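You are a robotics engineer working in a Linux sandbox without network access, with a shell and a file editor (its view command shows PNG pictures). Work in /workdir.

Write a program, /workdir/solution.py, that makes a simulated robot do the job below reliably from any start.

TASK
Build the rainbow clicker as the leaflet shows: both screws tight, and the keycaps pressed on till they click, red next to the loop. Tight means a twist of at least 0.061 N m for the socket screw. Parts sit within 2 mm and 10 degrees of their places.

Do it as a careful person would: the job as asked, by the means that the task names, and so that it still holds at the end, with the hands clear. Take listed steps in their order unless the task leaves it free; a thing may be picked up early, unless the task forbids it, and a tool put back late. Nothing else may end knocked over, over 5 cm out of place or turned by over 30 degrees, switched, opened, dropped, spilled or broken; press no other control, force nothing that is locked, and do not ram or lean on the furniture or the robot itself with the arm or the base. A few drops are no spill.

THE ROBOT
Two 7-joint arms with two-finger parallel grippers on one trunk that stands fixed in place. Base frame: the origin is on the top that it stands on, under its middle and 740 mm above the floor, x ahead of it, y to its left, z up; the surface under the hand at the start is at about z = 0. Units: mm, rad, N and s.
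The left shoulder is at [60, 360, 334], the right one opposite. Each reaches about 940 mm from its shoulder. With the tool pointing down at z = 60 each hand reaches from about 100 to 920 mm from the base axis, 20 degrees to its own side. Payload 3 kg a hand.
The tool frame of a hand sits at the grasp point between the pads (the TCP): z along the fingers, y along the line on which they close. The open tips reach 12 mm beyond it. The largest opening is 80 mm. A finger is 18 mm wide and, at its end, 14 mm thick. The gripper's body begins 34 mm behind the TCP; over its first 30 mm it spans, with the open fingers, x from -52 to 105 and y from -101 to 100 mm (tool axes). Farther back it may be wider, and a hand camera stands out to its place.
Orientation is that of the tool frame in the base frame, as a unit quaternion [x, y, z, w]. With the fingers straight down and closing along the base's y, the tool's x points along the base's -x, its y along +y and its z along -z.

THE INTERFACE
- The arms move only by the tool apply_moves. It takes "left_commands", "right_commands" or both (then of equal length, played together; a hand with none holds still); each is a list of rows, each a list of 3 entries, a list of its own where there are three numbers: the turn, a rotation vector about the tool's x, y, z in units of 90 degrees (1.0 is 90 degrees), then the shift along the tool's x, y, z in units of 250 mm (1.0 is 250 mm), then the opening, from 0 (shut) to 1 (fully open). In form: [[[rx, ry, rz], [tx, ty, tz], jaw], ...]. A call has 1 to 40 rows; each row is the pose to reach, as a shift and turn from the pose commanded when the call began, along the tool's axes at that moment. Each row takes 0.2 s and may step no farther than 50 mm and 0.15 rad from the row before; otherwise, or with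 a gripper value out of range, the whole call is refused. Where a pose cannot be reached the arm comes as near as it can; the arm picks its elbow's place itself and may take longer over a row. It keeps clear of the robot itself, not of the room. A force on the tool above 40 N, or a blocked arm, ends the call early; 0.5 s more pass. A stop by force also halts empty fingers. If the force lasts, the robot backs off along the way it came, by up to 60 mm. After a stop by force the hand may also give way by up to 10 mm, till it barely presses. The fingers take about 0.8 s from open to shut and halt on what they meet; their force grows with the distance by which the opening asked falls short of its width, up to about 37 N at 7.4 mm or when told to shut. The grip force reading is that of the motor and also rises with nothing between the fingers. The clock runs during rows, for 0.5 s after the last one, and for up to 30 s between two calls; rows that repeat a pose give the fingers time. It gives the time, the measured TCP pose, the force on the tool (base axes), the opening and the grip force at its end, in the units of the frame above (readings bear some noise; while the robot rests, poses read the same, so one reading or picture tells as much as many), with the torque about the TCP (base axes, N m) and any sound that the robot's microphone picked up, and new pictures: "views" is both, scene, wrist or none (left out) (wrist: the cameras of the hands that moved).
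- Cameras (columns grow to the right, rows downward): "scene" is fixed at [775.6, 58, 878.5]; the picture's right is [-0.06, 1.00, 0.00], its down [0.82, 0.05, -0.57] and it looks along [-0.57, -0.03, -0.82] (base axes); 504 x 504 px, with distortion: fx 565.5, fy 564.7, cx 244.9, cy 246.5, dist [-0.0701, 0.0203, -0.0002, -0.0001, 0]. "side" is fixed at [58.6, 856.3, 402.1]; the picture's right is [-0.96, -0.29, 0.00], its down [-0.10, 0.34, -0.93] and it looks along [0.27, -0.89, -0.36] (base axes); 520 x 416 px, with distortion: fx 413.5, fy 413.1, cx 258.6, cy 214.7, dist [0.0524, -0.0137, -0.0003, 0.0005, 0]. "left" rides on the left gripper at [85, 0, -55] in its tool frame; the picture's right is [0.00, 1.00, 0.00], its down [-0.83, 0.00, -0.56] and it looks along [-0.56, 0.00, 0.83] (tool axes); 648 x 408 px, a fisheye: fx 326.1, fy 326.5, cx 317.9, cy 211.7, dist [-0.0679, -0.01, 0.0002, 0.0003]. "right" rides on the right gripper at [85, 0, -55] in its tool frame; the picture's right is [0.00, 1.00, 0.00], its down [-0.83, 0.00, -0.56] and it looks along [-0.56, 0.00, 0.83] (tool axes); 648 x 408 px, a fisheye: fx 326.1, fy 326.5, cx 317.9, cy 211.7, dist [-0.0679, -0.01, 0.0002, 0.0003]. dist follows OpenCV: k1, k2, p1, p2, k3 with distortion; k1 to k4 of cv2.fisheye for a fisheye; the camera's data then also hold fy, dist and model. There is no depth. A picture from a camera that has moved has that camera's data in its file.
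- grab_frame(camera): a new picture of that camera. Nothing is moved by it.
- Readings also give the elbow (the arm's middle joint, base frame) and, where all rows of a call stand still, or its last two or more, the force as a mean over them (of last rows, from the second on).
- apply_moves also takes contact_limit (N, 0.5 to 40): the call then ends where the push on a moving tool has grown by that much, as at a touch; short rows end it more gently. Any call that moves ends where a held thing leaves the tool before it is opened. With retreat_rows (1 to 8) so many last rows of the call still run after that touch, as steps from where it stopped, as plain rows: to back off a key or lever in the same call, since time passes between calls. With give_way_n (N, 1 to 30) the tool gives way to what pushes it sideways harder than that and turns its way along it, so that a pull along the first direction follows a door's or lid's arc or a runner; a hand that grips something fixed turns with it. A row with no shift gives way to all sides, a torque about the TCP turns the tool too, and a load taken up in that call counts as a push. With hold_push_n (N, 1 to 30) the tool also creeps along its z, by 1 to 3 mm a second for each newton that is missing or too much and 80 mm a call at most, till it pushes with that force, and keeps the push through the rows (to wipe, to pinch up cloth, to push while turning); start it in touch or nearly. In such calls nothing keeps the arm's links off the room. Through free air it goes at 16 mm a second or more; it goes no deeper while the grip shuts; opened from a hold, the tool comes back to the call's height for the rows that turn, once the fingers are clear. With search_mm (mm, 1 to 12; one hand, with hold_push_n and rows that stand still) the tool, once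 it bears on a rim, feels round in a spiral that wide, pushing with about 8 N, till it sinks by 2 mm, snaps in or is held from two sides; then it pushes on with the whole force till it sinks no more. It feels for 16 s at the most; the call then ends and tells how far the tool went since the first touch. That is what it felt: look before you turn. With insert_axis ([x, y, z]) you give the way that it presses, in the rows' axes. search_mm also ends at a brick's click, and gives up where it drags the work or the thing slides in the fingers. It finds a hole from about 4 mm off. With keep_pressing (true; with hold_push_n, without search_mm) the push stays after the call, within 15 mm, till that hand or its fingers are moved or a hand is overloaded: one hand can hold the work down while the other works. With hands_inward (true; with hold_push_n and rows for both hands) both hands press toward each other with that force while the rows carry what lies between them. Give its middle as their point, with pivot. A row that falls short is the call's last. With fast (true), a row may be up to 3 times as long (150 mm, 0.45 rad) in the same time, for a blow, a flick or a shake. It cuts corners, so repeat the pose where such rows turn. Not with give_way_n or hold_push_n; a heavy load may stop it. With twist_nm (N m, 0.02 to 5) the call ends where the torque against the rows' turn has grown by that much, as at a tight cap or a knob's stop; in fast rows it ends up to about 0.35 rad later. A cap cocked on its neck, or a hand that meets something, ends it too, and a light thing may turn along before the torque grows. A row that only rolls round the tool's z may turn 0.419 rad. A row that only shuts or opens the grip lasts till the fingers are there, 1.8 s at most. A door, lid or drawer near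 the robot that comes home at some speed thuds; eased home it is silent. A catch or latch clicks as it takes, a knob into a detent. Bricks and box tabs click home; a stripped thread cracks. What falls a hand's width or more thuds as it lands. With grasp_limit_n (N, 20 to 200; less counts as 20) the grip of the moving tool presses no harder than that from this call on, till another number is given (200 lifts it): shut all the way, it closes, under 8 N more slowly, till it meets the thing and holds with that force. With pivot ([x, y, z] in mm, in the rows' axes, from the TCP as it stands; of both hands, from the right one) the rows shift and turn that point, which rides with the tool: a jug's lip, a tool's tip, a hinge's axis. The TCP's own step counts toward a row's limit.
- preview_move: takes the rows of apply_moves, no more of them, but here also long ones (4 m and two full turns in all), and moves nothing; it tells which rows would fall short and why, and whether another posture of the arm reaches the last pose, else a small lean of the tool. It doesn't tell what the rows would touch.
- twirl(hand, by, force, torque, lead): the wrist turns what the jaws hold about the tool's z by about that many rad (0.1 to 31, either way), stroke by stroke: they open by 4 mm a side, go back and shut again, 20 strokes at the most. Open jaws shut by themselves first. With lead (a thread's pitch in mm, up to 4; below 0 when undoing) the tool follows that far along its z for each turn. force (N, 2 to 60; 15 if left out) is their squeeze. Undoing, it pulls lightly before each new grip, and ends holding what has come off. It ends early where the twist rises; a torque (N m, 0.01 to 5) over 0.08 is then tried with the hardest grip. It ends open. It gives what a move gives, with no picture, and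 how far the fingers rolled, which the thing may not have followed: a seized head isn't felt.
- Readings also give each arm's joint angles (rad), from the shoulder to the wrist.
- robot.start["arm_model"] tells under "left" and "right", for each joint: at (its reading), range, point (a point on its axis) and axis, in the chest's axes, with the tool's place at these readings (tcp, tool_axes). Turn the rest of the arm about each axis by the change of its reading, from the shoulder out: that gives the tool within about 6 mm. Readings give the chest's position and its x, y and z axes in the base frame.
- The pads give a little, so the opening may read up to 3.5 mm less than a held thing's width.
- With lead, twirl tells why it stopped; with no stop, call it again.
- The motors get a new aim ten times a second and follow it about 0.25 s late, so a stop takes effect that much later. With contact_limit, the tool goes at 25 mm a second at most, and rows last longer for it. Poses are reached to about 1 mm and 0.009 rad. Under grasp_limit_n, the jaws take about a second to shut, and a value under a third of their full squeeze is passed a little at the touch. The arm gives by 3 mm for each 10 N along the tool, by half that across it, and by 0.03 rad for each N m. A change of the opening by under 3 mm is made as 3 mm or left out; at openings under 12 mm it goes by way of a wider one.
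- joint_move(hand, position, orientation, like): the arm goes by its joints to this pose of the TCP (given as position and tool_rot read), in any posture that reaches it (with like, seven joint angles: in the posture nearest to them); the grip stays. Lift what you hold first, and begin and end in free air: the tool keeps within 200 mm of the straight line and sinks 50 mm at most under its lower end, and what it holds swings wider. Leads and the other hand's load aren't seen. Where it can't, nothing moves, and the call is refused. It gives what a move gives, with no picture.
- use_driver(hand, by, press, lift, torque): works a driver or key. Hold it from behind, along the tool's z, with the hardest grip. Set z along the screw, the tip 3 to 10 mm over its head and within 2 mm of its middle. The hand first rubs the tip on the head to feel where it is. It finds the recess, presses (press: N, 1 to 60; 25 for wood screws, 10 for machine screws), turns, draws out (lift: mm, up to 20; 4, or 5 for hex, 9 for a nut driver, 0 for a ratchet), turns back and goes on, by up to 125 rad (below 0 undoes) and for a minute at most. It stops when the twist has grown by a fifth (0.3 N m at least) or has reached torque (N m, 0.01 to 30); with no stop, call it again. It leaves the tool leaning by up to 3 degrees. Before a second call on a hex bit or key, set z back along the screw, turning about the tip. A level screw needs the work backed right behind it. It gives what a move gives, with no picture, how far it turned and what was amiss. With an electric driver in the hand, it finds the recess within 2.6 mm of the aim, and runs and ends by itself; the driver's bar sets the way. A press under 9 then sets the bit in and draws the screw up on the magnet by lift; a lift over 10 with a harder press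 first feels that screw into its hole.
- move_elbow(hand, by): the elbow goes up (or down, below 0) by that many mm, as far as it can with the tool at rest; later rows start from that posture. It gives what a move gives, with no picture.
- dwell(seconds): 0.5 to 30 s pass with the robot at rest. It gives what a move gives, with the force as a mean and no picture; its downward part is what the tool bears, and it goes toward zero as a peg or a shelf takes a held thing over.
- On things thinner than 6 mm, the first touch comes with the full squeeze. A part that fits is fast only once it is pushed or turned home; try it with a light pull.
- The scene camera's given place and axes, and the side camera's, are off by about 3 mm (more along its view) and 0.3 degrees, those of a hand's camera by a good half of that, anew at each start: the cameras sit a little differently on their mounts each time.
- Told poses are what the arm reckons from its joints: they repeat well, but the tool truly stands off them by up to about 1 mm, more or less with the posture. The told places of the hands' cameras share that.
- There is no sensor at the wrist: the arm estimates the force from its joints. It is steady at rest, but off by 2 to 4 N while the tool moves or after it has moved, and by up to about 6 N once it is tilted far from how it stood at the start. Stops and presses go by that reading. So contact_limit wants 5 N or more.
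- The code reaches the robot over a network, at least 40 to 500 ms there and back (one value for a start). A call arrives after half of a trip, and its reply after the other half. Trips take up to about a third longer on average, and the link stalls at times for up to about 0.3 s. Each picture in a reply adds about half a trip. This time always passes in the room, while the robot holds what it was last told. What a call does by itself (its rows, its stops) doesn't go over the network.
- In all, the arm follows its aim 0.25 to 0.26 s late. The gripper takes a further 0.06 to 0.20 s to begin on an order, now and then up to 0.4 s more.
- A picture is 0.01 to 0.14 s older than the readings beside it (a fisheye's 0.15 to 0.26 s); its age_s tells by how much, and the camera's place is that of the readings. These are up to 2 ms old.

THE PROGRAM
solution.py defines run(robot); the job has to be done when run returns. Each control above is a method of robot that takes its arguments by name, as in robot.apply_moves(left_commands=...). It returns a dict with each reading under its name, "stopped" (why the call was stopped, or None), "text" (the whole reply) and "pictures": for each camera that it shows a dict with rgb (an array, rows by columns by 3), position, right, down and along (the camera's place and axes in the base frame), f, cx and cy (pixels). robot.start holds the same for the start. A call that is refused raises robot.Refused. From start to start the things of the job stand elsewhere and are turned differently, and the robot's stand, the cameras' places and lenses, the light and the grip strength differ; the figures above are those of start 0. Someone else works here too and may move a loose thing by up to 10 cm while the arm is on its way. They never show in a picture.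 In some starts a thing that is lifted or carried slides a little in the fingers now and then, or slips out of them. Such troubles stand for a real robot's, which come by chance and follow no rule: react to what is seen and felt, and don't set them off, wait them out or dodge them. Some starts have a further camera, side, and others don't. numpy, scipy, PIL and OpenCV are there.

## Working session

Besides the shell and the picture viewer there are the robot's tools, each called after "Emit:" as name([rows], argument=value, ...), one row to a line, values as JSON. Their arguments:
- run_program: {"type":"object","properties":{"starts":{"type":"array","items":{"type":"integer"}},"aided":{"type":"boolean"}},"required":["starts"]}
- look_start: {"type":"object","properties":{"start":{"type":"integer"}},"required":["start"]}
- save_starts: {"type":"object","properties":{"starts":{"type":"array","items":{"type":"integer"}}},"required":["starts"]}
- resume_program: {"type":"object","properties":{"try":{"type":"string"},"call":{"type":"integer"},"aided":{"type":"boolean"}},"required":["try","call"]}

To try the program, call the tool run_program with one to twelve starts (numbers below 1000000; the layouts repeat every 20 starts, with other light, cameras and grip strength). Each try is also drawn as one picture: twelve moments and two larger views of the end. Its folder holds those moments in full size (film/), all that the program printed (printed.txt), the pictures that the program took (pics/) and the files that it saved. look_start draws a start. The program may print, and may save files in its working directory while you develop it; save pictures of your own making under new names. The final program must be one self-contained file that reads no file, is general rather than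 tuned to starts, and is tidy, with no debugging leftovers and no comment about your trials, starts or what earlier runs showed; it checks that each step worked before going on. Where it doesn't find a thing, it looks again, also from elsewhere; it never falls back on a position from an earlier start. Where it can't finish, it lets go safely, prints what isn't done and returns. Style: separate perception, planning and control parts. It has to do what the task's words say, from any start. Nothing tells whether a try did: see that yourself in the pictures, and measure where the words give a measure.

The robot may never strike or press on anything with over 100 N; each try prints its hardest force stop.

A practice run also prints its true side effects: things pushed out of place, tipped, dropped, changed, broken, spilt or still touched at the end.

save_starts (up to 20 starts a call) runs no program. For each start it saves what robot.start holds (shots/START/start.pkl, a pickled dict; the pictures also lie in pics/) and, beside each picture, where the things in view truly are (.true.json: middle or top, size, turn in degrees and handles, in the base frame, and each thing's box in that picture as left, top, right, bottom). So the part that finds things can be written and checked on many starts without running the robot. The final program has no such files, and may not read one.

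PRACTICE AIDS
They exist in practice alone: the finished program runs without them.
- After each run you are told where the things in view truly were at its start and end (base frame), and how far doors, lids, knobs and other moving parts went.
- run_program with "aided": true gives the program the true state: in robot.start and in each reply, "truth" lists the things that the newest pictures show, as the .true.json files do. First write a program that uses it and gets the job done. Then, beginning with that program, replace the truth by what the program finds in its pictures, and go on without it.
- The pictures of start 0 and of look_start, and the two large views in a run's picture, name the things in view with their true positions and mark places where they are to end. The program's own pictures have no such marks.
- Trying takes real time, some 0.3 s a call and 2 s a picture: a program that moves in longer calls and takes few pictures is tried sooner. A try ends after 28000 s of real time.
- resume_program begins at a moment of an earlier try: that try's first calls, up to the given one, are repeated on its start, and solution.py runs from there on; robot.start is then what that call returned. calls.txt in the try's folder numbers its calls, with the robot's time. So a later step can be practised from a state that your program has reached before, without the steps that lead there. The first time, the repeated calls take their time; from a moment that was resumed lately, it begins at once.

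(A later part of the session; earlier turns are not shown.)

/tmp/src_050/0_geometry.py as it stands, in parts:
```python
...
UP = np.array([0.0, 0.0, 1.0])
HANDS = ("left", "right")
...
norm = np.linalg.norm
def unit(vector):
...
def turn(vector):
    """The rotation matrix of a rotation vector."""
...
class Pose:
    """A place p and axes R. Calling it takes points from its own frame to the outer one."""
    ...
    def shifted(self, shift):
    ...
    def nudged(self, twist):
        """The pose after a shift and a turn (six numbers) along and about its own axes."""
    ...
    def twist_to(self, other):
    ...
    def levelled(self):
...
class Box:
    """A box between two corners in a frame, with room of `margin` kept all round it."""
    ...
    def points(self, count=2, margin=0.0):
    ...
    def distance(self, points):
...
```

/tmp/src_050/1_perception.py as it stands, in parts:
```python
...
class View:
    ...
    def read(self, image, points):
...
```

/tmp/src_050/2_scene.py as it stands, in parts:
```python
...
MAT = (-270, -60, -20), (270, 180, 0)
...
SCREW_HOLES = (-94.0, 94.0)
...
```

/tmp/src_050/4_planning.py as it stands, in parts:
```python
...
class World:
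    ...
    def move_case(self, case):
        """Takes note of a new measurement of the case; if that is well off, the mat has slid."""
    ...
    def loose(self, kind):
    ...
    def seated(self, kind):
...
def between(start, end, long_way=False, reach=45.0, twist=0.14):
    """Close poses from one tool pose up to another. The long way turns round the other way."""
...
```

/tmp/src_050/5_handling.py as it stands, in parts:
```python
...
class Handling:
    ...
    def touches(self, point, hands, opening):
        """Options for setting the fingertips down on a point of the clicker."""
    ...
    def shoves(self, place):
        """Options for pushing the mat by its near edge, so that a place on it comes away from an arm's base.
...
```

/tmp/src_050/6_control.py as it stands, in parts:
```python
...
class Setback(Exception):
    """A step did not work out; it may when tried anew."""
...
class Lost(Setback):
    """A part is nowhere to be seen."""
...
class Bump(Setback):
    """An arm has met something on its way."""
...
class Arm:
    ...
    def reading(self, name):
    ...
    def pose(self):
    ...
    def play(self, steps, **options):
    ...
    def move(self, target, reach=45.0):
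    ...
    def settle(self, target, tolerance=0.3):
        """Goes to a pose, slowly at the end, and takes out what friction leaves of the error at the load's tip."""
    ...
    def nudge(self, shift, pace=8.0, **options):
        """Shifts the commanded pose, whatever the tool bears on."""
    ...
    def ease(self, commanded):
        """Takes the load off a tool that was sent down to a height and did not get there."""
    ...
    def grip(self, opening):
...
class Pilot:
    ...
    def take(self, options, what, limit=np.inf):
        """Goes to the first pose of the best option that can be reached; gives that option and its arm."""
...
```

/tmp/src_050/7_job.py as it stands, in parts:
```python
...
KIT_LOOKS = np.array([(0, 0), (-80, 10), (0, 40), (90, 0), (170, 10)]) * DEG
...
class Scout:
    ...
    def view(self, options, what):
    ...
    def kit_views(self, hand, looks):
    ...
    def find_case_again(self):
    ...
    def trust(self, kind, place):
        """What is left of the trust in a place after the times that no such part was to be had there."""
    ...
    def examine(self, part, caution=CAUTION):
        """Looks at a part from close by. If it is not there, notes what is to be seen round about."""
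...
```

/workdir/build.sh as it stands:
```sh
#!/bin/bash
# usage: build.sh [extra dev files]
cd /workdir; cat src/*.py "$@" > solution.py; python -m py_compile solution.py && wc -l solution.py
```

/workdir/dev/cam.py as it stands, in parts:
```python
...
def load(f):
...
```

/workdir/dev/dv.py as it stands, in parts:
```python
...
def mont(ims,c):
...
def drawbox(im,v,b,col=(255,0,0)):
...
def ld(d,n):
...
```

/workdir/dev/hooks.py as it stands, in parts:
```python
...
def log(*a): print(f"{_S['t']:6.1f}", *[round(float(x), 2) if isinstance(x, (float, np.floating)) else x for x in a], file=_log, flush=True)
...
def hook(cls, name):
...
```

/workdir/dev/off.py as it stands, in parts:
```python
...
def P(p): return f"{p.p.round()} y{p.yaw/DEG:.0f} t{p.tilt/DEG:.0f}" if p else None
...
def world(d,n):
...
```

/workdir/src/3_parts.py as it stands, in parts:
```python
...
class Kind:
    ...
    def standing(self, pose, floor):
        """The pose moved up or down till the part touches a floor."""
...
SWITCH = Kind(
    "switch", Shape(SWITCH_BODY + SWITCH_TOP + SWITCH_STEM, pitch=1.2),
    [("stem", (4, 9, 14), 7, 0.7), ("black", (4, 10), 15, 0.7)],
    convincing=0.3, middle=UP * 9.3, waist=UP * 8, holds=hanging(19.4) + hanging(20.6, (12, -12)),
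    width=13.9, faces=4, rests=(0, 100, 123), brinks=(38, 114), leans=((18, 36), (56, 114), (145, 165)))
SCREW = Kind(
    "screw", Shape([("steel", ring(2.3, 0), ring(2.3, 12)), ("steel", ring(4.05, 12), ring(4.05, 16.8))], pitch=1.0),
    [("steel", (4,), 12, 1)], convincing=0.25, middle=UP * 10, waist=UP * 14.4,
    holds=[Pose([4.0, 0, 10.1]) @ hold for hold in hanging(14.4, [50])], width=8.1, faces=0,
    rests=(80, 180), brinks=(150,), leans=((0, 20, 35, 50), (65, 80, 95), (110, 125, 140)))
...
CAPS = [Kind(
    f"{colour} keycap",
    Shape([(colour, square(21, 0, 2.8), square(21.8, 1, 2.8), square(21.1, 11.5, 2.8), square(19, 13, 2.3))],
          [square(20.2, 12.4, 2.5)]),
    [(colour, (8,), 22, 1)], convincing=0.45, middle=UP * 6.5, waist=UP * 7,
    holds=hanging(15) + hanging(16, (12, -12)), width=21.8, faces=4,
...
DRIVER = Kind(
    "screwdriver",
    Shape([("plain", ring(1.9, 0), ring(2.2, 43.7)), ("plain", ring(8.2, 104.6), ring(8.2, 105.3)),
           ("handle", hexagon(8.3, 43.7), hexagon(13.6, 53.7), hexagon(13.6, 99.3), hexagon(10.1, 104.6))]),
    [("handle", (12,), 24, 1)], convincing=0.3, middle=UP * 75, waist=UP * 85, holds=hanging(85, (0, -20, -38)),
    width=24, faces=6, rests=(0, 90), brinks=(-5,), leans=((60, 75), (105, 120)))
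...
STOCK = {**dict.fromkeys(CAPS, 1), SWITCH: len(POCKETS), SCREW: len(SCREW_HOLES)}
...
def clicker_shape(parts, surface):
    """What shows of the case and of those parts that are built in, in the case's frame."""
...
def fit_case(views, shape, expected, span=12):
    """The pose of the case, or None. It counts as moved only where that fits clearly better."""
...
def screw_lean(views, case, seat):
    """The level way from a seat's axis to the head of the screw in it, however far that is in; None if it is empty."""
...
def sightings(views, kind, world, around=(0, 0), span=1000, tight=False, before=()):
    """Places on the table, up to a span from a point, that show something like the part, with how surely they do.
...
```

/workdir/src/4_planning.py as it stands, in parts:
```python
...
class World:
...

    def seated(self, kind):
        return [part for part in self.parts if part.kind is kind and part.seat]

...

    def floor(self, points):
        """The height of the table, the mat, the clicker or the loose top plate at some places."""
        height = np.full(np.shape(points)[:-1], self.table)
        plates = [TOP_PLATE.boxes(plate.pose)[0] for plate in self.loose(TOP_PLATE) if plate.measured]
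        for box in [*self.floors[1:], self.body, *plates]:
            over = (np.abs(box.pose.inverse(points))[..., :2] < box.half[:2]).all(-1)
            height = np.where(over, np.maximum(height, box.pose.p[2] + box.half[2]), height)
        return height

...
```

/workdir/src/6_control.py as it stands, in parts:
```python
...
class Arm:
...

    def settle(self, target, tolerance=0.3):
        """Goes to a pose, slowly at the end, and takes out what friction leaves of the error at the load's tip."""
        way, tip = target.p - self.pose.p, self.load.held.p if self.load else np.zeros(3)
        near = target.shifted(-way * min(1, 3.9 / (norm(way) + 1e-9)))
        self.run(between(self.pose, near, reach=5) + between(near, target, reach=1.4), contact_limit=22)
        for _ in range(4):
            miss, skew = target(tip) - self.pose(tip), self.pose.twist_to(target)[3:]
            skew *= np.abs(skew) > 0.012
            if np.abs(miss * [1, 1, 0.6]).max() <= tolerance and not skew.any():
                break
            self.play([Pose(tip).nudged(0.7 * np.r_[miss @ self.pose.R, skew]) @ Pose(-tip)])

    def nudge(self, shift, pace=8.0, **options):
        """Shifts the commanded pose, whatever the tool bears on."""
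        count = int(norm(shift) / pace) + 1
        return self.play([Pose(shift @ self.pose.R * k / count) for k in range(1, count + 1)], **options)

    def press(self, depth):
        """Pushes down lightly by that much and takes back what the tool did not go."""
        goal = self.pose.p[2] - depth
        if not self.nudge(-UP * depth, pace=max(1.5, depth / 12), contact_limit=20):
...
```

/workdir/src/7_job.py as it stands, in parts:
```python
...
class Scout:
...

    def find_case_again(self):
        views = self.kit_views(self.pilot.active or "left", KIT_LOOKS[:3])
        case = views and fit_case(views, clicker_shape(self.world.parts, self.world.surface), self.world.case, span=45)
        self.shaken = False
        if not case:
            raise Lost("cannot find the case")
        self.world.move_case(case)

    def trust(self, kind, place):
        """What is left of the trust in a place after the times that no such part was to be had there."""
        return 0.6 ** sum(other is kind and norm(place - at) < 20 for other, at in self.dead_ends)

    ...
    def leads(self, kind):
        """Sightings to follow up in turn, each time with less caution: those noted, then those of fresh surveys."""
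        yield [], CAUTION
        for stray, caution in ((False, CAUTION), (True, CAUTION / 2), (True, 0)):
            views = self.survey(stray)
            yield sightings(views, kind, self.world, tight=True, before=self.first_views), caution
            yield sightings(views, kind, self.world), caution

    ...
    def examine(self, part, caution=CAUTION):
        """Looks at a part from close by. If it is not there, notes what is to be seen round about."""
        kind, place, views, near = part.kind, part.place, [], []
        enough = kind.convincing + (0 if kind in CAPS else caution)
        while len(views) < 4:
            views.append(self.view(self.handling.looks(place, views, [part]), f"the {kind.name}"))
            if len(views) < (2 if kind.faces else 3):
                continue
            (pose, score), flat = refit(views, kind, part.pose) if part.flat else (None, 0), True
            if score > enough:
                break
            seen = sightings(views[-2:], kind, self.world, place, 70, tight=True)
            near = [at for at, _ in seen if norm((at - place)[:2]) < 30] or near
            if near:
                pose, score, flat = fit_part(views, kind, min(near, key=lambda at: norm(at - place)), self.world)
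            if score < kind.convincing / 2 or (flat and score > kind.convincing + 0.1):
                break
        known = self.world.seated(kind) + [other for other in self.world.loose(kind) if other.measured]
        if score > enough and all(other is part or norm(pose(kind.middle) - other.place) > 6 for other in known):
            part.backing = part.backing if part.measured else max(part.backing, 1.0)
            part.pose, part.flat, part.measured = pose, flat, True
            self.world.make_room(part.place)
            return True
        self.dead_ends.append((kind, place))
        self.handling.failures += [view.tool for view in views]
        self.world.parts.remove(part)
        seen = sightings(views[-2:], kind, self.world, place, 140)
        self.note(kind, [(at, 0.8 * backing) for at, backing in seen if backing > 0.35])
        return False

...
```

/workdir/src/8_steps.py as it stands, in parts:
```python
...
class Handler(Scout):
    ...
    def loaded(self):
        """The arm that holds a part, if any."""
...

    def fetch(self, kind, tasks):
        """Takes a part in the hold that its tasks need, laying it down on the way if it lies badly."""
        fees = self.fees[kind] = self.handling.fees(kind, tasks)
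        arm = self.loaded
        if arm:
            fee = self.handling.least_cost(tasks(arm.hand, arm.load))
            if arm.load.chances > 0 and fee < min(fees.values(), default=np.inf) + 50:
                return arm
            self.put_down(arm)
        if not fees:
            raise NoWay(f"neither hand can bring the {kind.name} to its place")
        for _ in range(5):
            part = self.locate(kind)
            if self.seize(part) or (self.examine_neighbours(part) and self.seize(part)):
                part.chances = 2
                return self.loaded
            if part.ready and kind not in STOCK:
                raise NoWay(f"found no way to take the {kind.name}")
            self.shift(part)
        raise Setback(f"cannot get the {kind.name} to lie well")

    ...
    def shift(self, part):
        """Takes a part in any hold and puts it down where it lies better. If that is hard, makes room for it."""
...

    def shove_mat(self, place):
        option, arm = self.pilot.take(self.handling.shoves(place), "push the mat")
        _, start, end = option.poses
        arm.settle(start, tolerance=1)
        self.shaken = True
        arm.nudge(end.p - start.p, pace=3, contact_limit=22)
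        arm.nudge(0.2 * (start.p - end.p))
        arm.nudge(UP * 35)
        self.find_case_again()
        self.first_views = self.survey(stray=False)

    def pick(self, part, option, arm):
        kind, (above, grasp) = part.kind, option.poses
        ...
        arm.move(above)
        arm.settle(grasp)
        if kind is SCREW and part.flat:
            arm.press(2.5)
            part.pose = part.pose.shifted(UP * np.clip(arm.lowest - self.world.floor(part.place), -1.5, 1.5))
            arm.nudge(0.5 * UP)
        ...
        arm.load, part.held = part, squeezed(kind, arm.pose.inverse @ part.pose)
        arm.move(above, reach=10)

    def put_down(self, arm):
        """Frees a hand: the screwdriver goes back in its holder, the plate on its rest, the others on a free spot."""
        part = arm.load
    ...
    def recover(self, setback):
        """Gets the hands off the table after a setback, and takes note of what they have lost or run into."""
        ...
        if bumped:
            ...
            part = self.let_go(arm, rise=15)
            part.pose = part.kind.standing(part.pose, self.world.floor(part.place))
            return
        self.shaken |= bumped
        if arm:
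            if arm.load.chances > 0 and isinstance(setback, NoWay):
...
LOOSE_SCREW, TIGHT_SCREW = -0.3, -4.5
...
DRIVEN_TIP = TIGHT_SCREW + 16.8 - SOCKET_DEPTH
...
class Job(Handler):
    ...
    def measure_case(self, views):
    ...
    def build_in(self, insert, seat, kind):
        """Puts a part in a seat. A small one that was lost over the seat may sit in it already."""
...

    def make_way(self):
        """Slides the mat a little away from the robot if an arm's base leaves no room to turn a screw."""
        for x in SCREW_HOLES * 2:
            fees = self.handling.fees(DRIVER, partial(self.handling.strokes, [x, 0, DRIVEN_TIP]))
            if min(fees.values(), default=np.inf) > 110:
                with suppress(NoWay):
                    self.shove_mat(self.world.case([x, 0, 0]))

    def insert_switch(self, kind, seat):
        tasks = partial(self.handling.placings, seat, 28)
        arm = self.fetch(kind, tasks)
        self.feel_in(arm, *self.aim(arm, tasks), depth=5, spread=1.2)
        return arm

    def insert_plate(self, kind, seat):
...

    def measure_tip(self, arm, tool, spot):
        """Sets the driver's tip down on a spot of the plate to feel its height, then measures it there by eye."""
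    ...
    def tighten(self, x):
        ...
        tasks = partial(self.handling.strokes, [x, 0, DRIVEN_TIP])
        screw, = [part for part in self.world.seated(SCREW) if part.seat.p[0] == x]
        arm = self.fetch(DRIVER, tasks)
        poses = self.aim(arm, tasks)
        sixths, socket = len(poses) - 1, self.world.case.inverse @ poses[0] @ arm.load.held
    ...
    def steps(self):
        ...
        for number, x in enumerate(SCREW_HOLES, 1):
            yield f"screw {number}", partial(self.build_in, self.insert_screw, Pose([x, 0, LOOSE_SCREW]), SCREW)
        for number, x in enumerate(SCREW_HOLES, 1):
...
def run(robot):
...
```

View /workdir/pics/a.png

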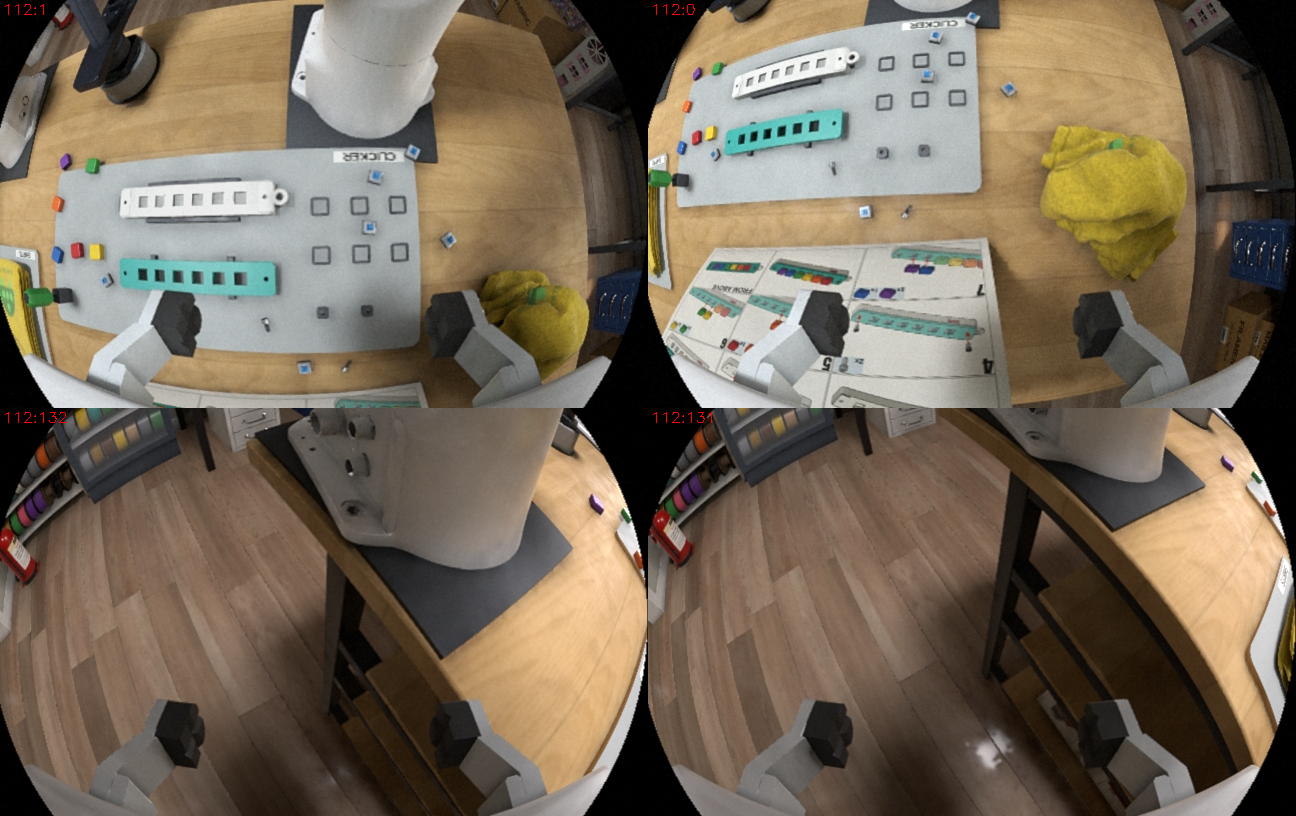

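```bash
cd /workdir && grep -E "fit switch|STEP" runs/050_start112/log.txt | cut -c1-150 | sed -n 1,40p; python - <<'E'
exec(open('/workdir/dev/off.py').read())
d='/workdir/runs/050_start112'
w=world(d,60);print(P(w.kit),P(w.sheet.pose),w.sheet.half,w.sheet.points()[[0,2]])
V=[ld(d,n) for n in range(32,40)]
for tight in (0,1): print([(a.round(),round(float(b),2)) for a,b in sightings(V,SWITCH,w,tight=tight)[:9]])
ims=[]
for n in (32,35):
    v=ld(d,n);im=np.clip(v.rgb,0,255).astype(np.uint8).copy();drawbox(im,v,w.sheet);drawbox(im,v,w.floors[1],(0,0,255));ims.append(im)
mont(ims,2)
E
```

```text
   0.0 STEP 0 <lambda>  real 0
 144.0 STEP 0 make_way  real 142
 296.4 STEP 1 build_in switch real 294
 306.8   fit switch [40, 41] [349.67   7.47   3.51] y30.6 t0.0 s0.71 True TRUE [0.3 0.5 0.2] y31.0 t0
 376.7 STEP 2 build_in switch real 353
 396.2   fit switch [47, 48] [290.65 352.32   3.51] y-2.6 t0.0 s0.52 True TRUE [-0.7  1.7  0.2] y-5.0 t0
 435.0 STEP 3 build_in switch real 400
 451.2   fit switch [52, 53] [233.52 364.29   3.51] y71.2 t0.0 s0.67 True TRUE [-0.5  0.7  0.2] y-108.0 t0
 493.6 STEP 4 build_in switch real 453
 520.6   fit switch [57, 58] [254.86 458.49  -4.48] y36.9 t0.0 s0.71 True TRUE [-0.9 -0.5  0.2] y-143.0 t0
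 567.1 STEP 5 build_in switch real 525
 609.3   fit switch [64, 65] [204.44 413.5    3.51] y59.5 t0.0 s0.57 True TRUE [-1.4 -0.5  0.2] y150.0 t0
 675.1 STEP 6 build_in switch real 611
 700.7   fit switch [71, 72] [  84.45 -443.81    3.44] y164.1 t59.3 s0.12 False TRUE [172.2 545.4  15.8] y-1.0 t0
 727.5   fit switch [75, 76] [  93.36 -443.69    7.33] y-11.8 t123.0 s0.09 True TRUE [164.3 548.1  21.7] y-1.0 t0
 736.7   fit switch [77, 78] [  81.09 -448.68    1.71] y145.6 t56.9 s0.15 False TRUE [175.5 550.5  17.2] y-1.0 t0
 787.7   fit switch [87, 88] [ 150.82 -278.55    7.33] y-97.2 t123.0 s0.17 True TRUE [ 98.2 376.8  21.7] y-1.0 t0
 793.9   fit switch [87, 88, 89] [ 151.21 -278.24    7.33] y-94.5 t123.0 s0.09 True TRUE [ 98.2 376.5  21.7] y-1.0 t0
 809.5   fit switch [92, 93] [  66.1  -274.39   -4.48] y71.8 t0.0 s0.12 True TRUE [183.9 380.4  19.2] y-1.0 t0
1003.2   fit switch [132, 133] [  87.11 -473.61   11.46] y51.7 t142.4 s-0.35 False TRUE [159.3 584.   19.9] y-1.0 t0
1032.6   fit switch [138, 139] [  91.89 -501.34    7.33] y86.0 t123.0 s-0.23 True TRUE [158.6 615.1  21.7] y-1.0 t0
1060.3   fit switch [142, 143] [151.71 440.85  -4.48] y3.1 t0.0 s-0.01 True TRUE [ 100.3 -230.9   19.2] y-2.0 t0
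1188.2   fit switch [168, 169] [ 67.87 265.61   0.92] y84.7 t42.7 s0.16 False TRUE [184.7 -61.9  16.2] y-2.0 t0
1194.1   fit switch [168, 169, 170] [ 75.62 267.97   3.51] y-164.6 t47.0 s0.05 False TRUE [179.9 -63.8  14.1] y-2.0 t0
1280.2   fit switch [185, 186] [ 262.72 -506.93    4.31] y-81.9 t100.0 s-0.24 True TRUE [-11.4 603.9  21.3] y-1.0 t0
1353.8   fit switch [199, 200] [ 287.99 -511.99    4.31] y-4.3 t100.0 s-0.29 True TRUE [-28.9 617.3  21.3] y-1.0 t0
1427.5   fit switch [211, 212] [ 83.16 445.55   1.53] y-68.0 t59.3 s0.39 False TRUE [ 175.5 -231.1   17.7] y-2.0 t0
1436.8   fit switch [211, 212, 213] [ 84.16 438.76   7.33] y-146.1 t123.0 s0.14 True TRUE [ 161.4 -233.1   21.7] y-2.0 t0
1453.7   fit switch [214, 215] [  63.28 -273.73   -4.48] y51.9 t0.0 s0.21 True TRUE [186.7 379.7  19.2] y-1.0 t0
1459.0   fit switch [214, 215, 216] [  63.12 -273.61   -4.48] y52.2 t0.0 s0.17 True TRUE [186.9 379.6  19.2] y-1.0 t0
1464.8   fit switch [214, 215, 216, 217] [  63.09 -273.61   -4.48] y52.7 t0.0 s0.15 True TRUE [186.9 379.6  19.2] y-1.0 t0
1481.0   fit switch [218, 219] [ 69.5  263.56   1.01] y-177.8 t47.5 s0.24 False TRUE [185.6 -59.7  16.7] y-2.0 t0
1487.4   fit switch [218, 219, 220] [ 69.52 264.22  -0.69] y177.8 t39.0 s0.18 False TRUE [185.6 -59.2  17.5] y-2.0 t0
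1493.5   fit switch [218, 219, 220, 221] [ 70.11 263.47   0.25] y178.0 t40.3 s0.20 False TRUE [185.1 -58.5  16.7] y-2.0 t0
1509.5   fit switch [222, 223] [ 91.46 432.28   7.33] y-121.8 t123.0 s0.18 True TRUE [ 156.4 -228.9   21.7] y-2.0 t0
1515.0   fit switch [222, 223, 224] [ 87.74 445.19   0.62] y29.8 t133.6 s0.10 False TRUE [ 167.4 -229.2   29.8] y-2.0 t0
1525.4   fit switch [225, 226] [ 88.01 445.69   4.31] y38.5 t100.0 s0.19 True TRUE [ 171.2 -230.    21.3] y-2.0 t0
1531.6   fit switch [225, 226, 227] [ 80.64 441.21  -8.06] y-65.3 t64.9 s0.16 False TRUE [ 178.4 -226.6   28.1] y-2.0 t0
1537.6   fit switch [225, 226, 227, 228] [ 86.07 448.38   4.31] y41.7 t100.0 s0.13 True TRUE [ 172.8 -232.3   21.3] y-2.0 t0
1579.6 STEP 7 build_in top plate real 1484
[250. 146.   4.] y-91 t0 [589. 228.  91.] y4 t30 [ 75.  210.  152.5] [[462.37   8.38  -3.88]
 [433.   427.35  -3.88]]
[(array([350.,   8.,  13.]), 0.5), (array([232., 364.,  13.]), 0.48), (array([290., 354.,  13.]), 0.45), (array([204., 412.,  13.]), 0.45), (array([254., 458.,   5.]), 0.43), (array([124., 442.,   5.]), 0.34), (array([ 114., -442.,    5.]), 0.31), (array([ 152., -370.,    5.]), 0.26), (array([ 74., 266.,   5.]), 0.25)]
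[(array([350.,   8.,  13.]), 0.5), (array([232., 364.,  13.]), 0.48), (array([290., 354.,  13.]), 0.45), (array([204., 412.,  13.]), 0.45), (array([254., 458.,   5.]), 0.43), (array([442., 280.,   5.]), 0.38), (array([124., 442.,   5.]), 0.34), (array([ 498., -200.,    5.]), 0.31), (array([ 114., -442.,    5.]), 0.31)]
```

View /workdir/pics/a.png

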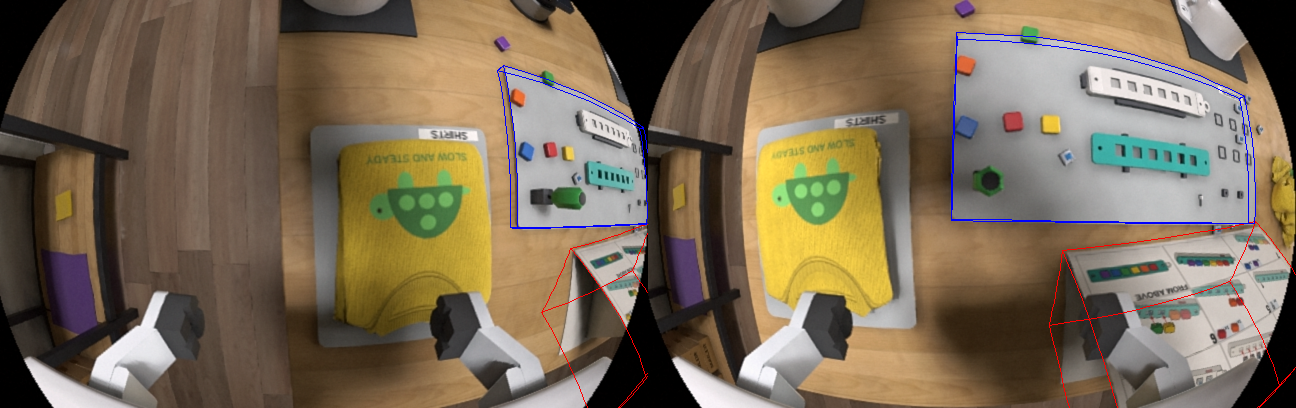

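```bash
cd /workdir && python - <<'E'
import sys; sys.path.insert(0,'dev'); from ed import *
# settle: no pushing on when blocked
span('''    def settle(self, target''','''    def nudge(self''','''    def settle(self, target, tolerance=0.3):
        """Goes to a pose, slowly at the end, and takes out what friction leaves of the error at the load's tip.

        A tool that comes down on something stays there.
        """
        way, tip, commanded = target.p - self.pose.p, self.load.held.p if self.load else np.zeros(3), target.p[2]
        near = target.shifted(-way * min(1, 3.9 / (norm(way) + 1e-9)))
        self.run(between(self.pose, near, reach=5) + between(near, target, reach=1.4), contact_limit=22)
        for _ in range(4):
            if self.pose.p[2] > commanded + 2.2 and self.reading("contact_force")[2] > 6:
                return self.ease(commanded)
            miss, skew = target(tip) - self.pose(tip), self.pose.twist_to(target)[3:]
            skew *= np.abs(skew) > 0.012
            if np.abs(miss * [1, 1, 0.6]).max() <= tolerance and not skew.any():
                return
            commanded += 0.7 * miss[2]
            if self.play([Pose(tip).nudged(0.7 * np.r_[miss @ self.pose.R, skew]) @ Pose(-tip)]):
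                return

''')
rep('''        arm.settle(grasp)
        if kind is SCREW''','''        arm.settle(grasp)
        if part.ready and arm.pose.p[2] > grasp.p[2] + 2.5:
            raise Bump(f"the fingers do not get down to the {kind.name}")
        if kind is SCREW''')
rep('''        arm.move(above, reach=10)
''','''        arm.move(above, reach=10)
        if kind is DRIVER:  # its tip has to clear the holder however far it slides in the fingers
            arm.nudge(UP * 30, pace=10)
''')
rep('''            part.pose = part.kind.standing(part.pose, self.world.floor(part.place))
            return
''','''            part.pose = part.kind.standing(part.pose, self.world.floor(part.place))
            self.shaken |= part.kind not in STOCK
            return
''')
span('''    def find_case_again''','''    def trust(''','''    def find_case_again(self):
        views, shape = [], clicker_shape(self.world.parts, self.world.surface)
        for looks, span in ((KIT_LOOKS[:3], 45), (KIT_LOOKS[3:], 110)):
            views += self.kit_views(self.pilot.active or "left", looks)
            case = views and fit_case(views, shape, self.world.case, span)
            if case:
                self.shaken = False
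                return self.world.move_case(case)
        raise Lost("cannot find the case")

''')
rep("            yield sightings(views, kind, self.world), caution","            yield sightings(views, kind, self.world, tight=stray), caution")
rep("seen = sightings(views[-2:], kind, self.world, place, 140)","seen = sightings(views[-2:], kind, self.world, place, 140, tight=kind not in CAPS)")
rep('''    def shove_mat(self, place):
        option,''','''    def shove_mat(self, place):
        """Pushes a place on the mat away from an arm's base, once the parts in the mat's way are laid aside."""
        if self.loaded:
            self.put_down(self.loaded)
        for part in self.world.beyond_mat():
            if part in self.world.parts and (part.backing > 0.6 or not part.measured) and self.examine(part):
                self.shift(part)
        option,''')
rep('''    def floor(self, points):''','''    def beyond_mat(self):
        """The small parts that lie on the table just beyond the mat's far edge."""
        (left, _, bottom), (right, far, _) = MAT
        strip = Box(self.kit, (left, far, bottom), (right, far + 40, 30))
        return [part for kind in STOCK for part in self.loose(kind) if strip.distance(part.place) < 1]

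    def floor(self, points):''')
span('''    def make_way(self):''','''    def insert_switch''','''    def make_way(self):
        """Slides the mat a little away from the robot if an arm's base leaves no room to turn a screw."""
        for x in SCREW_HOLES:
            for _ in range(5):
                fees = self.handling.fees(DRIVER, partial(self.handling.strokes, [x, 0, DRIVEN_TIP]))
                place = self.world.case([x, 0, 0])
                if min(fees.values(), default=np.inf) < 110 or not any(self.handling.shoves(place)):
                    break
                try:
                    self.shove_mat(place)
                except NoWay as setback:
                    self.recover(setback)

''')
rep('''    def measure_tip(self''','''    def straighten(self, screw, lean):
        """Pinches the head of a screw that is caught aslant in its hole, so that it drops in."""
        options = [replace(option, cost=option.cost - 60 * abs(option.poses[0].R[:, 1] @ unit(lean)))
                   for option in self.handling.touches(screw.pose(UP * 12.5), HANDS, 24.0)]
        option, arm = self.pilot.take(options, "straighten the screw")
        arm.settle(option.poses[1])
        arm.grip(0.0)
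        arm.grip(18.0)
        arm.nudge(UP * 25)

    def fit_screw(self, x):
        """Sets a screw in its hole, unless one is there, and sees to it that it stands straight."""
        seat = Pose([x, 0, LOOSE_SCREW])
        if not self.world.seated(SCREW, x):
            self.build_in(self.insert_screw, seat, SCREW)
        screw, = self.world.seated(SCREW, x)
        for pinches in range(3):
            views = []
            for _ in range(2):
                views.append(self.view(self.handling.looks(screw.place, views, [screw]), "the screw"))
            self.measure_case(views)
            lean = screw_lean(views, self.world.case, seat)
            if lean is not None and norm(lean) < 2.2:
                screw.measured = True
                return
            if lean is None or pinches == 2:
                break
            self.straighten(screw, lean)
        screw.seat = None
        raise Setback("the screw does not stand in its hole")

    def measure_tip(self''')
rep('''    def seated(self, kind):
        return [part for part in self.parts if part.kind is kind and part.seat]''','''    def seated(self, kind, x=None):
        return [part for part in self.parts if part.kind is kind and part.seat and x in (None, part.seat.p[0])]''')
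rep('''        screw, = [part for part in self.world.seated(SCREW) if part.seat.p[0] == x]
        arm = self.fetch(DRIVER, tasks)
''','''        if self.loaded and self.loaded.load.kind is DRIVER and self.loaded.load.chances <= 0:
            self.put_down(self.loaded)
        if not any(part.measured for part in self.world.seated(SCREW, x)) and not self.holds(DRIVER):
            self.fit_screw(x)
        screw, = self.world.seated(SCREW, x)
        arm = self.fetch(DRIVER, tasks)
        screw.measured = False
''')
rep('''        if self.loaded and self.loaded.load.kind is DRIVER and self.loaded.load.chances <= 0:''','''        if self.holds(DRIVER) and self.loaded.load.chances <= 0:''')
rep('''    def fetch(self, kind, tasks):''','''    def holds(self, kind):
        return self.loaded is not None and self.loaded.load.kind is kind

    def fetch(self, kind, tasks):''')
rep('''partial(self.build_in, self.insert_screw, Pose([x, 0, LOOSE_SCREW]), SCREW)''','''partial(self.fit_screw, x)''')
E
grep -n "^MAT\b\|^MAT =" src/*.py; sed -n '/^def sweep/,/^def /p' src/1_perception.py
```

```text
src/2_scene.py:6:MAT = (-270, -60, -20), (270, 180, 0)
def sweep(views, shape, pose, span=12.0):
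    """Slides a level shape by up to `span`, and turns it a little, to where its lines lie best on edges."""
    for step, count in ((1.5, int(span / 1.5)), (0.5, 3)):
        across = step * np.arange(-count, count + 1)
        trials = lattice(across, across, step / 100 * np.arange(-4, 5))
        merits = -1e-3 * norm(trials, axis=1)
        for view in views:
            lines = list(shape.lines(view, pose, shape.hulls(view, pose)))
            points, normals = (np.vstack([line[k] for line in lines]) for k in (1, 3))
            size = 1 + 2 * int(step * view.scale(pose(points)).max() / 2 + 0.3)
            edges = np.array([cv2.dilate(layer, np.ones((size, size))) for layer in np.float32(view.edges)]) * view.clear
            for batch in np.array_split(np.arange(len(trials)), 9):
                moved = points + trials[batch, None] * [1, 1, 0] + trials[batch, None, 2:] * cross(UP, points)
                pixels = np.clip(np.int32(np.round(view.project(pose(moved)))), 0, np.array(edges.shape[:0:-1]) - 1)
                merits[batch] += edges[edge_layers(normals), pixels[..., 1], pixels[..., 0]] @ view.scale(pose(points))
        x, y, angle = trials[merits.argmax()]
        pose = pose.nudged([x, y, 0, 0, 0, angle])
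    return pose
```

```bash
cd /workdir && python - <<'E'
import sys; sys.path.insert(0,'dev'); from ed import *
rep("np.array_split(np.arange(len(trials)), 9)","np.array_split(np.arange(len(trials)), len(trials) // 1000 + 1)")
rep("if self.holds(DRIVER) and self.loaded.load.chances <= 0:","if self.loaded and self.loaded.load.chances <= 0:")
rep("screw.pose(UP * 12.5), HANDS, 24.0)","screw.pose(UP * 12.5), HANDS, 22.0)")
rep("        screw.seat = None\n","        screw.seat, screw.measured = None, lean is not None\n")
E
cat > /tmp/x.py <<'E'
@hook(Job, 'steps')
def _(f, s):
    st = list(f(s)); return st[:2] + st[8:14]
@hook(Job, 'insert_screw')
def _(f, s, kind, seat):
    arm = f(s, kind, seat); k = ('lean', seat.p[0])
    if k not in _S:
        _S[k] = 1; rng = np.random.default_rng(int(_S['t'] * 10)); tip = arm.load.held.p
        arm.nudge(UP * rng.uniform(0.8, 2.0))
        a = rng.choice([-1, 1]) * rng.uniform(0.2, 0.3); ax = np.array([0, -abs(a), 0]) if rng.random() < 0.5 else (arm.pose.levelled().R[:, 0] @ arm.pose.R) * a * 0.7
        arm.play([Pose(tip, turn(ax * k / 4)) @ Pose(-tip) for k in range(1, 5)]); log('FORCED lean', ax)
    return arm
E
./build.sh dev/hooks.py /tmp/x.py && python -c "import solution"
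```

```text
2968 solution.py
```

Emit:
run_program(starts=[112,123,141,146,149,150], aided=true)

```text
start 112: the program ran to its end; ended at 331 s after 186 calls; force stops 0; side effects: none; picture: runs/051_start112/film.png
truly, at the start (base frame, mm): key switch middle [240.0, 358.0, 13.0], turned -2.0 degrees; key switch middle [182.0, 366.0, 13.0], turned -105.0 degrees; key switch middle [150.0, 413.0, 13.0], turned 152.0 degrees; key switch middle [405.0, 286.0, 5.0], turned 9.0 degrees; key switch middle [318.0, 16.0, 13.0], turned 34.0 degrees; key switch middle [254.0, 458.0, 5.0], turned -143.0 degrees; top plate middle [300.0, 151.0, 15.0], turned -88.0 degrees; keycap middle [282.0, -50.0, 10.0], turned -78.0 degrees; keycap middle [212.0, -110.0, 10.0], turned 163.0 degrees; keycap middle [280.0, -5.0, 10.0], turned -85.0 degrees; keycap middle [157.0, -30.0, 10.0], turned -6.0 degrees; keycap middle [292.0, -104.0, 10.0], turned -22.0 degrees; keycap middle [141.0, -113.0, 2.0], turned 33.0 degrees; socket screw middle [405.0, 337.0, -1.0], turned 148.0 degrees; socket screw middle [353.0, 243.0, 7.0], turned -41.0 degrees; clicker leaflet middle [545.0, 227.0, 128.0], turned -86.0 degrees
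truly, at the end (base frame, mm): key switch middle [268.0, 356.0, 13.0], turned -4.0 degrees; key switch middle [210.0, 366.0, 13.0], turned -107.0 degrees; key switch middle [180.0, 414.0, 13.0], turned 150.0 degrees; key switch middle [377.0, 40.0, 13.0], turned -2.0 degrees; key switch middle [334.0, 12.0, 13.0], turned 32.0 degrees; key switch middle [254.0, 458.0, 5.0], turned -143.0 degrees; top plate middle [321.0, 147.0, 15.0], turned -90.0 degrees; keycap middle [295.0, -53.0, 10.0], turned -80.0 degrees; keycap middle [224.0, -111.0, 10.0], turned 161.0 degrees; keycap middle [295.0, -8.0, 10.0], turned -87.0 degrees; keycap middle [172.0, -29.0, 10.0], turned -8.0 degrees; keycap middle [304.0, -107.0, 10.0], turned -24.0 degrees; keycap middle [141.0, -113.0, 2.0], turned 33.0 degrees; socket screw middle [379.0, 132.0, 7.0], turned 63.0 degrees; socket screw middle [377.0, 237.0, 7.0], turned -43.0 degrees; clicker board middle [292.0, 147.0, 16.0], turned -90.0 degrees
GIVEUP 0
GIVEUP 1
GIVEUP 2
CRASH SystemExit()

start 123: the program ran to its end; ended at 853 s after 517 calls; force stops 0; side effects: none; picture: runs/051_start123/film.png
truly, at the start (base frame, mm): key switch middle [270.0, 170.0, 14.0], turned 34.0 degrees; key switch middle [237.0, 123.0, 14.0], turned -41.0 degrees; key switch middle [166.0, 235.0, 6.0], turned 146.0 degrees; key switch middle [444.0, -240.0, 14.0], turned -31.0 degrees; key switch middle [341.0, 130.0, 14.0], turned -85.0 degrees; key switch middle [198.0, 56.0, 6.0], turned -11.0 degrees; top plate middle [374.0, -89.0, 17.0], turned -84.0 degrees; keycap middle [369.0, -290.0, 11.0], turned -74.0 degrees; keycap middle [292.0, -372.0, 10.0], turned -139.0 degrees; keycap middle [364.0, -246.0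, 11.0], turned -81.0 degrees; keycap middle [302.0, -224.0, 11.0], turned -88.0 degrees; keycap middle [397.0, -348.0, 11.0], turned -55.0 degrees; keycap middle [239.0, -326.0, 9.0], turned 82.0 degrees; socket screw middle [457.0, 137.0, 0.0], turned 136.0 degrees; socket screw middle [417.0, 27.0, 8.0], turned -107.0 degrees; hex screwdriver middle [442.0, -318.0, 57.0], turned -84.0 degrees
truly, at the end (base frame, mm): key switch middle [271.0, 170.0, 14.0], turned 34.0 degrees; key switch middle [238.0, 123.0, 14.0], turned -41.0 degrees; key switch middle [166.0, 235.0, 6.0], turned 146.0 degrees; key switch middle [445.0, -240.0, 14.0], turned -31.0 degrees; key switch middle [342.0, 130.0, 14.0], turned -85.0 degrees; key switch middle [198.0, 56.0, 6.0], turned -11.0 degrees; top plate middle [286.0, -98.0, 25.0], turned -85.0 degrees; keycap middle [369.0, -290.0, 11.0], turned -75.0 degrees; keycap middle [292.0, -373.0, 9.0], turned -140.0 degrees; keycap middle [365.0, -245.0, 11.0], turned -82.0 degrees; keycap middle [293.0, -284.0, 11.0], turned -90.0 degrees; keycap middle [398.0, -348.0, 11.0], turned -55.0 degrees; keycap middle [238.0, -326.0, 8.0], turned 89.0 degrees; socket screw middle [294.0, -191.0, 25.0], turned -66.0 degrees; socket screw middle [277.0, -4.0, 25.0], turned 64.0 degrees; hex screwdriver middle [441.0, -320.0, 57.0], turned -84.0 degrees
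The clicker is built.

start 141: the program ran to its end; ended at 1650 s after 946 calls; force stops 0; side effects: none; picture: runs/051_start141/film.png
truly, at the start (base frame, mm): key switch middle [174.0, 74.0, 1.0], turned -131.0 degrees; key switch middle [125.0, 240.0, 1.0], turned -46.0 degrees; key switch middle [284.0, 281.0, -3.0], turned -85.0 degrees; key switch middle [405.0, -86.0, 9.0], turned -108.0 degrees; key switch middle [312.0, 118.0, 9.0], turned -81.0 degrees; key switch middle [240.0, 215.0, 9.0], turned 101.0 degrees; top plate middle [338.0, -17.0, 11.0], turned -93.0 degrees; keycap middle [302.0, -215.0, 6.0], turned -83.0 degrees; keycap middle [155.0, -286.0, -2.0], turned 3.0 degrees; keycap middle [305.0, -170.0, 6.0], turned -90.0 degrees; keycap middle [76.0, -53.0, -2.0], turned -117.0 degrees; keycap middle [300.0, -260.0, 6.0], turned -76.0 degrees; keycap middle [257.0, -236.0, 6.0], turned 173.0 degrees; socket screw middle [402.0, 126.0, 2.0], turned -102.0 degrees; socket screw middle [380.0, 95.0, 2.0], turned -68.0 degrees; clicker leaflet middle [581.0, 72.0, 124.0], turned -98.0 degrees
truly, at the end (base frame, mm): key switch middle [174.0, 74.0, 1.0], turned -131.0 degrees; key switch middle [125.0, 240.0, 1.0], turned -46.0 degrees; key switch middle [284.0, 281.0, -3.0], turned -85.0 degrees; key switch middle [405.0, -86.0, 9.0], turned -108.0 degrees; key switch middle [312.0, 118.0, 9.0], turned -81.0 degrees; key switch middle [240.0, 215.0, 9.0], turned 101.0 degrees; top plate middle [247.0, -11.0, 19.0], turned -94.0 degrees; keycap middle [302.0, -215.0, 6.0], turned -83.0 degrees; keycap middle [155.0, -286.0, -2.0], turned 3.0 degrees; keycap middle [305.0, -170.0, 6.0], turned -90.0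 degrees; keycap middle [76.0, -53.0, -2.0], turned -117.0 degrees; keycap middle [300.0, -260.0, 6.0], turned -76.0 degrees; keycap middle [257.0, -236.0, 6.0], turned 173.0 degrees; socket screw middle [253.0, 82.0, 19.0], turned -97.0 degrees; socket screw middle [268.0, 120.0, 2.0], turned -152.0 degrees; folded yellow t-shirt middle [433.0, -464.0, 30.0], turned -92.0 degrees
GIVEUP 3
GIVEUP 5
The clicker is built.

start 146: the program ran to its end; ended at 1567 s after 855 calls; force stops 0; side effects: none; picture: runs/051_start146/film.png
truly, at the start (base frame, mm): key switch middle [178.0, 142.0, 13.0], turned 112.0 degrees; key switch middle [73.0, 182.0, 5.0], turned -125.0 degrees; key switch middle [279.0, 334.0, 5.0], turned 46.0 degrees; key switch middle [369.0, -47.0, 13.0], turned 149.0 degrees; key switch middle [381.0, -140.0, 5.0], turned 124.0 degrees; key switch middle [264.0, 263.0, 5.0], turned -68.0 degrees; top plate middle [287.0, -25.0, 16.0], turned -97.0 degrees; keycap middle [239.0, -221.0, 10.0], turned -87.0 degrees; keycap middle [141.0, -257.0, 10.0], turned 52.0 degrees; keycap middle [245.0, -177.0, 10.0], turned -94.0 degrees; keycap middle [89.0, -155.0, 2.0], turned -74.0 degrees; keycap middle [234.0, -266.0, 10.0], turned -80.0 degrees; keycap middle [185.0, -215.0, 10.0], turned -108.0 degrees; socket screw middle [341.0, 152.0, 7.0], turned -76.0 degrees; socket screw middle [356.0, 77.0, 7.0], turned -52.0 degrees; clicker leaflet middle [554.0, 14.0, 128.0], turned -95.0 degrees
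truly, at the end (base frame, mm): key switch middle [179.0, 142.0, 13.0], turned 112.0 degrees; key switch middle [73.0, 182.0, 5.0], turned -125.0 degrees; key switch middle [279.0, 334.0, 5.0], turned 46.0 degrees; key switch middle [370.0, -48.0, 13.0], turned 149.0 degrees; key switch middle [381.0, -140.0, 5.0], turned 124.0 degrees; key switch middle [264.0, 263.0, 5.0], turned -68.0 degrees; top plate middle [199.0, -16.0, 24.0], turned -97.0 degrees; keycap middle [240.0, -222.0, 10.0], turned -87.0 degrees; keycap middle [141.0, -258.0, 10.0], turned 52.0 degrees; keycap middle [245.0, -177.0, 10.0], turned -94.0 degrees; keycap middle [89.0, -155.0, 2.0], turned -74.0 degrees; keycap middle [234.0, -267.0, 10.0], turned -80.0 degrees; keycap middle [185.0, -215.0, 10.0], turned -108.0 degrees; socket screw middle [210.0, 78.0, 24.0], turned 163.0 degrees; socket screw middle [182.0, 61.0, 7.0], turned -34.0 degrees; folded yellow t-shirt middle [352.0, -478.0, 35.0], turned -95.0 degrees
GIVEUP 3
GIVEUP 5
The clicker is built.

start 149: the program ran to its end; ended at 1651 s after 951 calls; force stops 0; side effects: none; picture: runs/051_start149/film.png
truly, at the start (base frame, mm): key switch middle [210.0, 134.0, 12.0], turned 1.0 degrees; key switch middle [148.0, 272.0, 4.0], turned -83.0 degrees; key switch middle [252.0, 196.0, 12.0], turned -45.0 degrees; key switch middle [454.0, 217.0, 4.0], turned 3.0 degrees; key switch middle [417.0, 48.0, 12.0], turned 102.0 degrees; key switch middle [219.0, 187.0, 12.0], turned 101.0 degrees; top plate middle [343.0, 21.0, 14.0], turned -91.0 degrees; keycap middle [316.0, -179.0, 9.0], turned -81.0 degrees; keycap middle [237.0, -266.0, 1.0], turned -54.0 degrees; keycap middle [316.0, -134.0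, 9.0], turned -88.0 degrees; keycap middle [229.0, -137.0, 9.0], turned 156.0 degrees; keycap middle [306.0, -242.0, 9.0], turned -141.0 degrees; keycap middle [172.0, -152.0, 1.0], turned -25.0 degrees; socket screw middle [360.0, 211.0, 5.0], turned 105.0 degrees; socket screw middle [420.0, 171.0, 5.0], turned 136.0 degrees; yellow t-shirt middle [448.0, 457.0, 27.0], its own corners (two of the hem, then the upper outer ends) [[453.0, 391.0, -5.0], [449.0, 440.0, -5.0], [548.0, 489.0, -5.0], [374.0, 404.0, -5.0]], the middle of its top edge [462.0, 535.0, -4.0], 19% lying open
truly, at the end (base frame, mm): key switch middle [210.0, 135.0, 12.0], turned 1.0 degrees; key switch middle [148.0, 272.0, 4.0], turned -83.0 degrees; key switch middle [252.0, 196.0, 12.0], turned -45.0 degrees; key switch middle [454.0, 217.0, 4.0], turned 3.0 degrees; key switch middle [416.0, 49.0, 12.0], turned 102.0 degrees; key switch middle [218.0, 187.0, 12.0], turned 101.0 degrees; top plate middle [246.0, 24.0, 22.0], turned -87.0 degrees; keycap middle [315.0, -178.0, 9.0], turned -81.0 degrees; keycap middle [237.0, -266.0, 1.0], turned -54.0 degrees; keycap middle [316.0, -133.0, 9.0], turned -88.0 degrees; keycap middle [229.0, -137.0, 9.0], turned 156.0 degrees; keycap middle [305.0, -242.0, 9.0], turned -141.0 degrees; keycap middle [172.0, -152.0, 1.0], turned -25.0 degrees; socket screw middle [241.0, 120.0, 28.0], turned -120.0 degrees; socket screw middle [251.0, -71.0, 22.0], turned 153.0 degrees; yellow t-shirt middle [457.0, 471.0, 23.0], its own corners (two of the hem, then the upper outer ends) [[454.0, 391.0, -4.0], [450.0, 441.0, -5.0], [549.0, 489.0, -5.0], [374.0, 404.0, -5.0]], the middle of its top edge [468.0, 545.0, -3.0], 20% lying open
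GIVEUP 4
The clicker is built.

start 150: the program ran to its end; ended at 720 s after 455 calls; force stops 0; side effects: none; picture: runs/051_start150/film.png
truly, at the start (base frame, mm): key switch middle [166.0, 164.0, 12.0], turned 50.0 degrees; key switch middle [169.0, 309.0, 9.0], turned -73.0 degrees; key switch middle [196.0, 362.0, 9.0], turned -121.0 degrees; key switch middle [438.0, 31.0, 9.0], turned 154.0 degrees; key switch middle [433.0, 114.0, 9.0], turned 127.0 degrees; key switch middle [149.0, 259.0, 6.0], turned -135.0 degrees; top plate middle [336.0, 38.0, 20.0], turned -86.0 degrees; keycap middle [324.0, -164.0, 14.0], turned -76.0 degrees; keycap middle [248.0, -230.0, 14.0], turned -76.0 degrees; keycap middle [321.0, -119.0, 14.0], turned -83.0 degrees; keycap middle [222.0, -152.0, 14.0], turned -74.0 degrees; keycap middle [336.0, -238.0, 12.0], turned -160.0 degrees; keycap middle [132.0, -121.0, 6.0], turned -162.0 degrees; socket screw middle [327.0, 257.0, 11.0], turned 167.0 degrees; socket screw middle [423.0, 177.0, 6.0], turned 10.0 degrees; clicker leaflet middle [563.0, 112.0, 132.0], turned -88.0 degrees
truly, at the end (base frame, mm): key switch middle [156.0, 152.0, 6.0], turned -138.0 degrees; key switch middle [169.0, 309.0, 9.0], turned -73.0 degrees; key switch middle [196.0, 362.0, 9.0], turned -121.0 degrees; key switch middle [438.0, 31.0, 9.0], turned 154.0 degrees; key switch middle [433.0, 114.0, 9.0], turned 127.0 degrees; key switch middle [149.0, 259.0, 6.0], turned -135.0 degrees; top plate middle [246.0, 32.0, 28.0], turned -87.0 degrees; keycap middle [325.0, -163.0, 14.0], turned -76.0 degrees; keycap middle [248.0, -230.0, 14.0], turned -76.0 degrees; keycap middle [322.0, -118.0, 14.0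], turned -83.0 degrees; keycap middle [223.0, -152.0, 14.0], turned -74.0 degrees; keycap middle [336.0, -239.0, 12.0], turned -162.0 degrees; keycap middle [132.0, -121.0, 6.0], turned -162.0 degrees; socket screw middle [252.0, -62.0, 27.0], turned -47.0 degrees; socket screw middle [241.0, 126.0, 27.0], turned -152.0 degrees; yellow t-shirt middle [405.0, 480.0, 33.0], its own corners (two of the hem, then the upper outer ends) [[415.0, 416.0, 1.0], [408.0, 463.0, 1.0], [502.0, 521.0, 1.0], [336.0, 422.0, 1.0]], the middle of its top edge [412.0, 560.0, 1.0], 19% lying open
The clicker is built.
```

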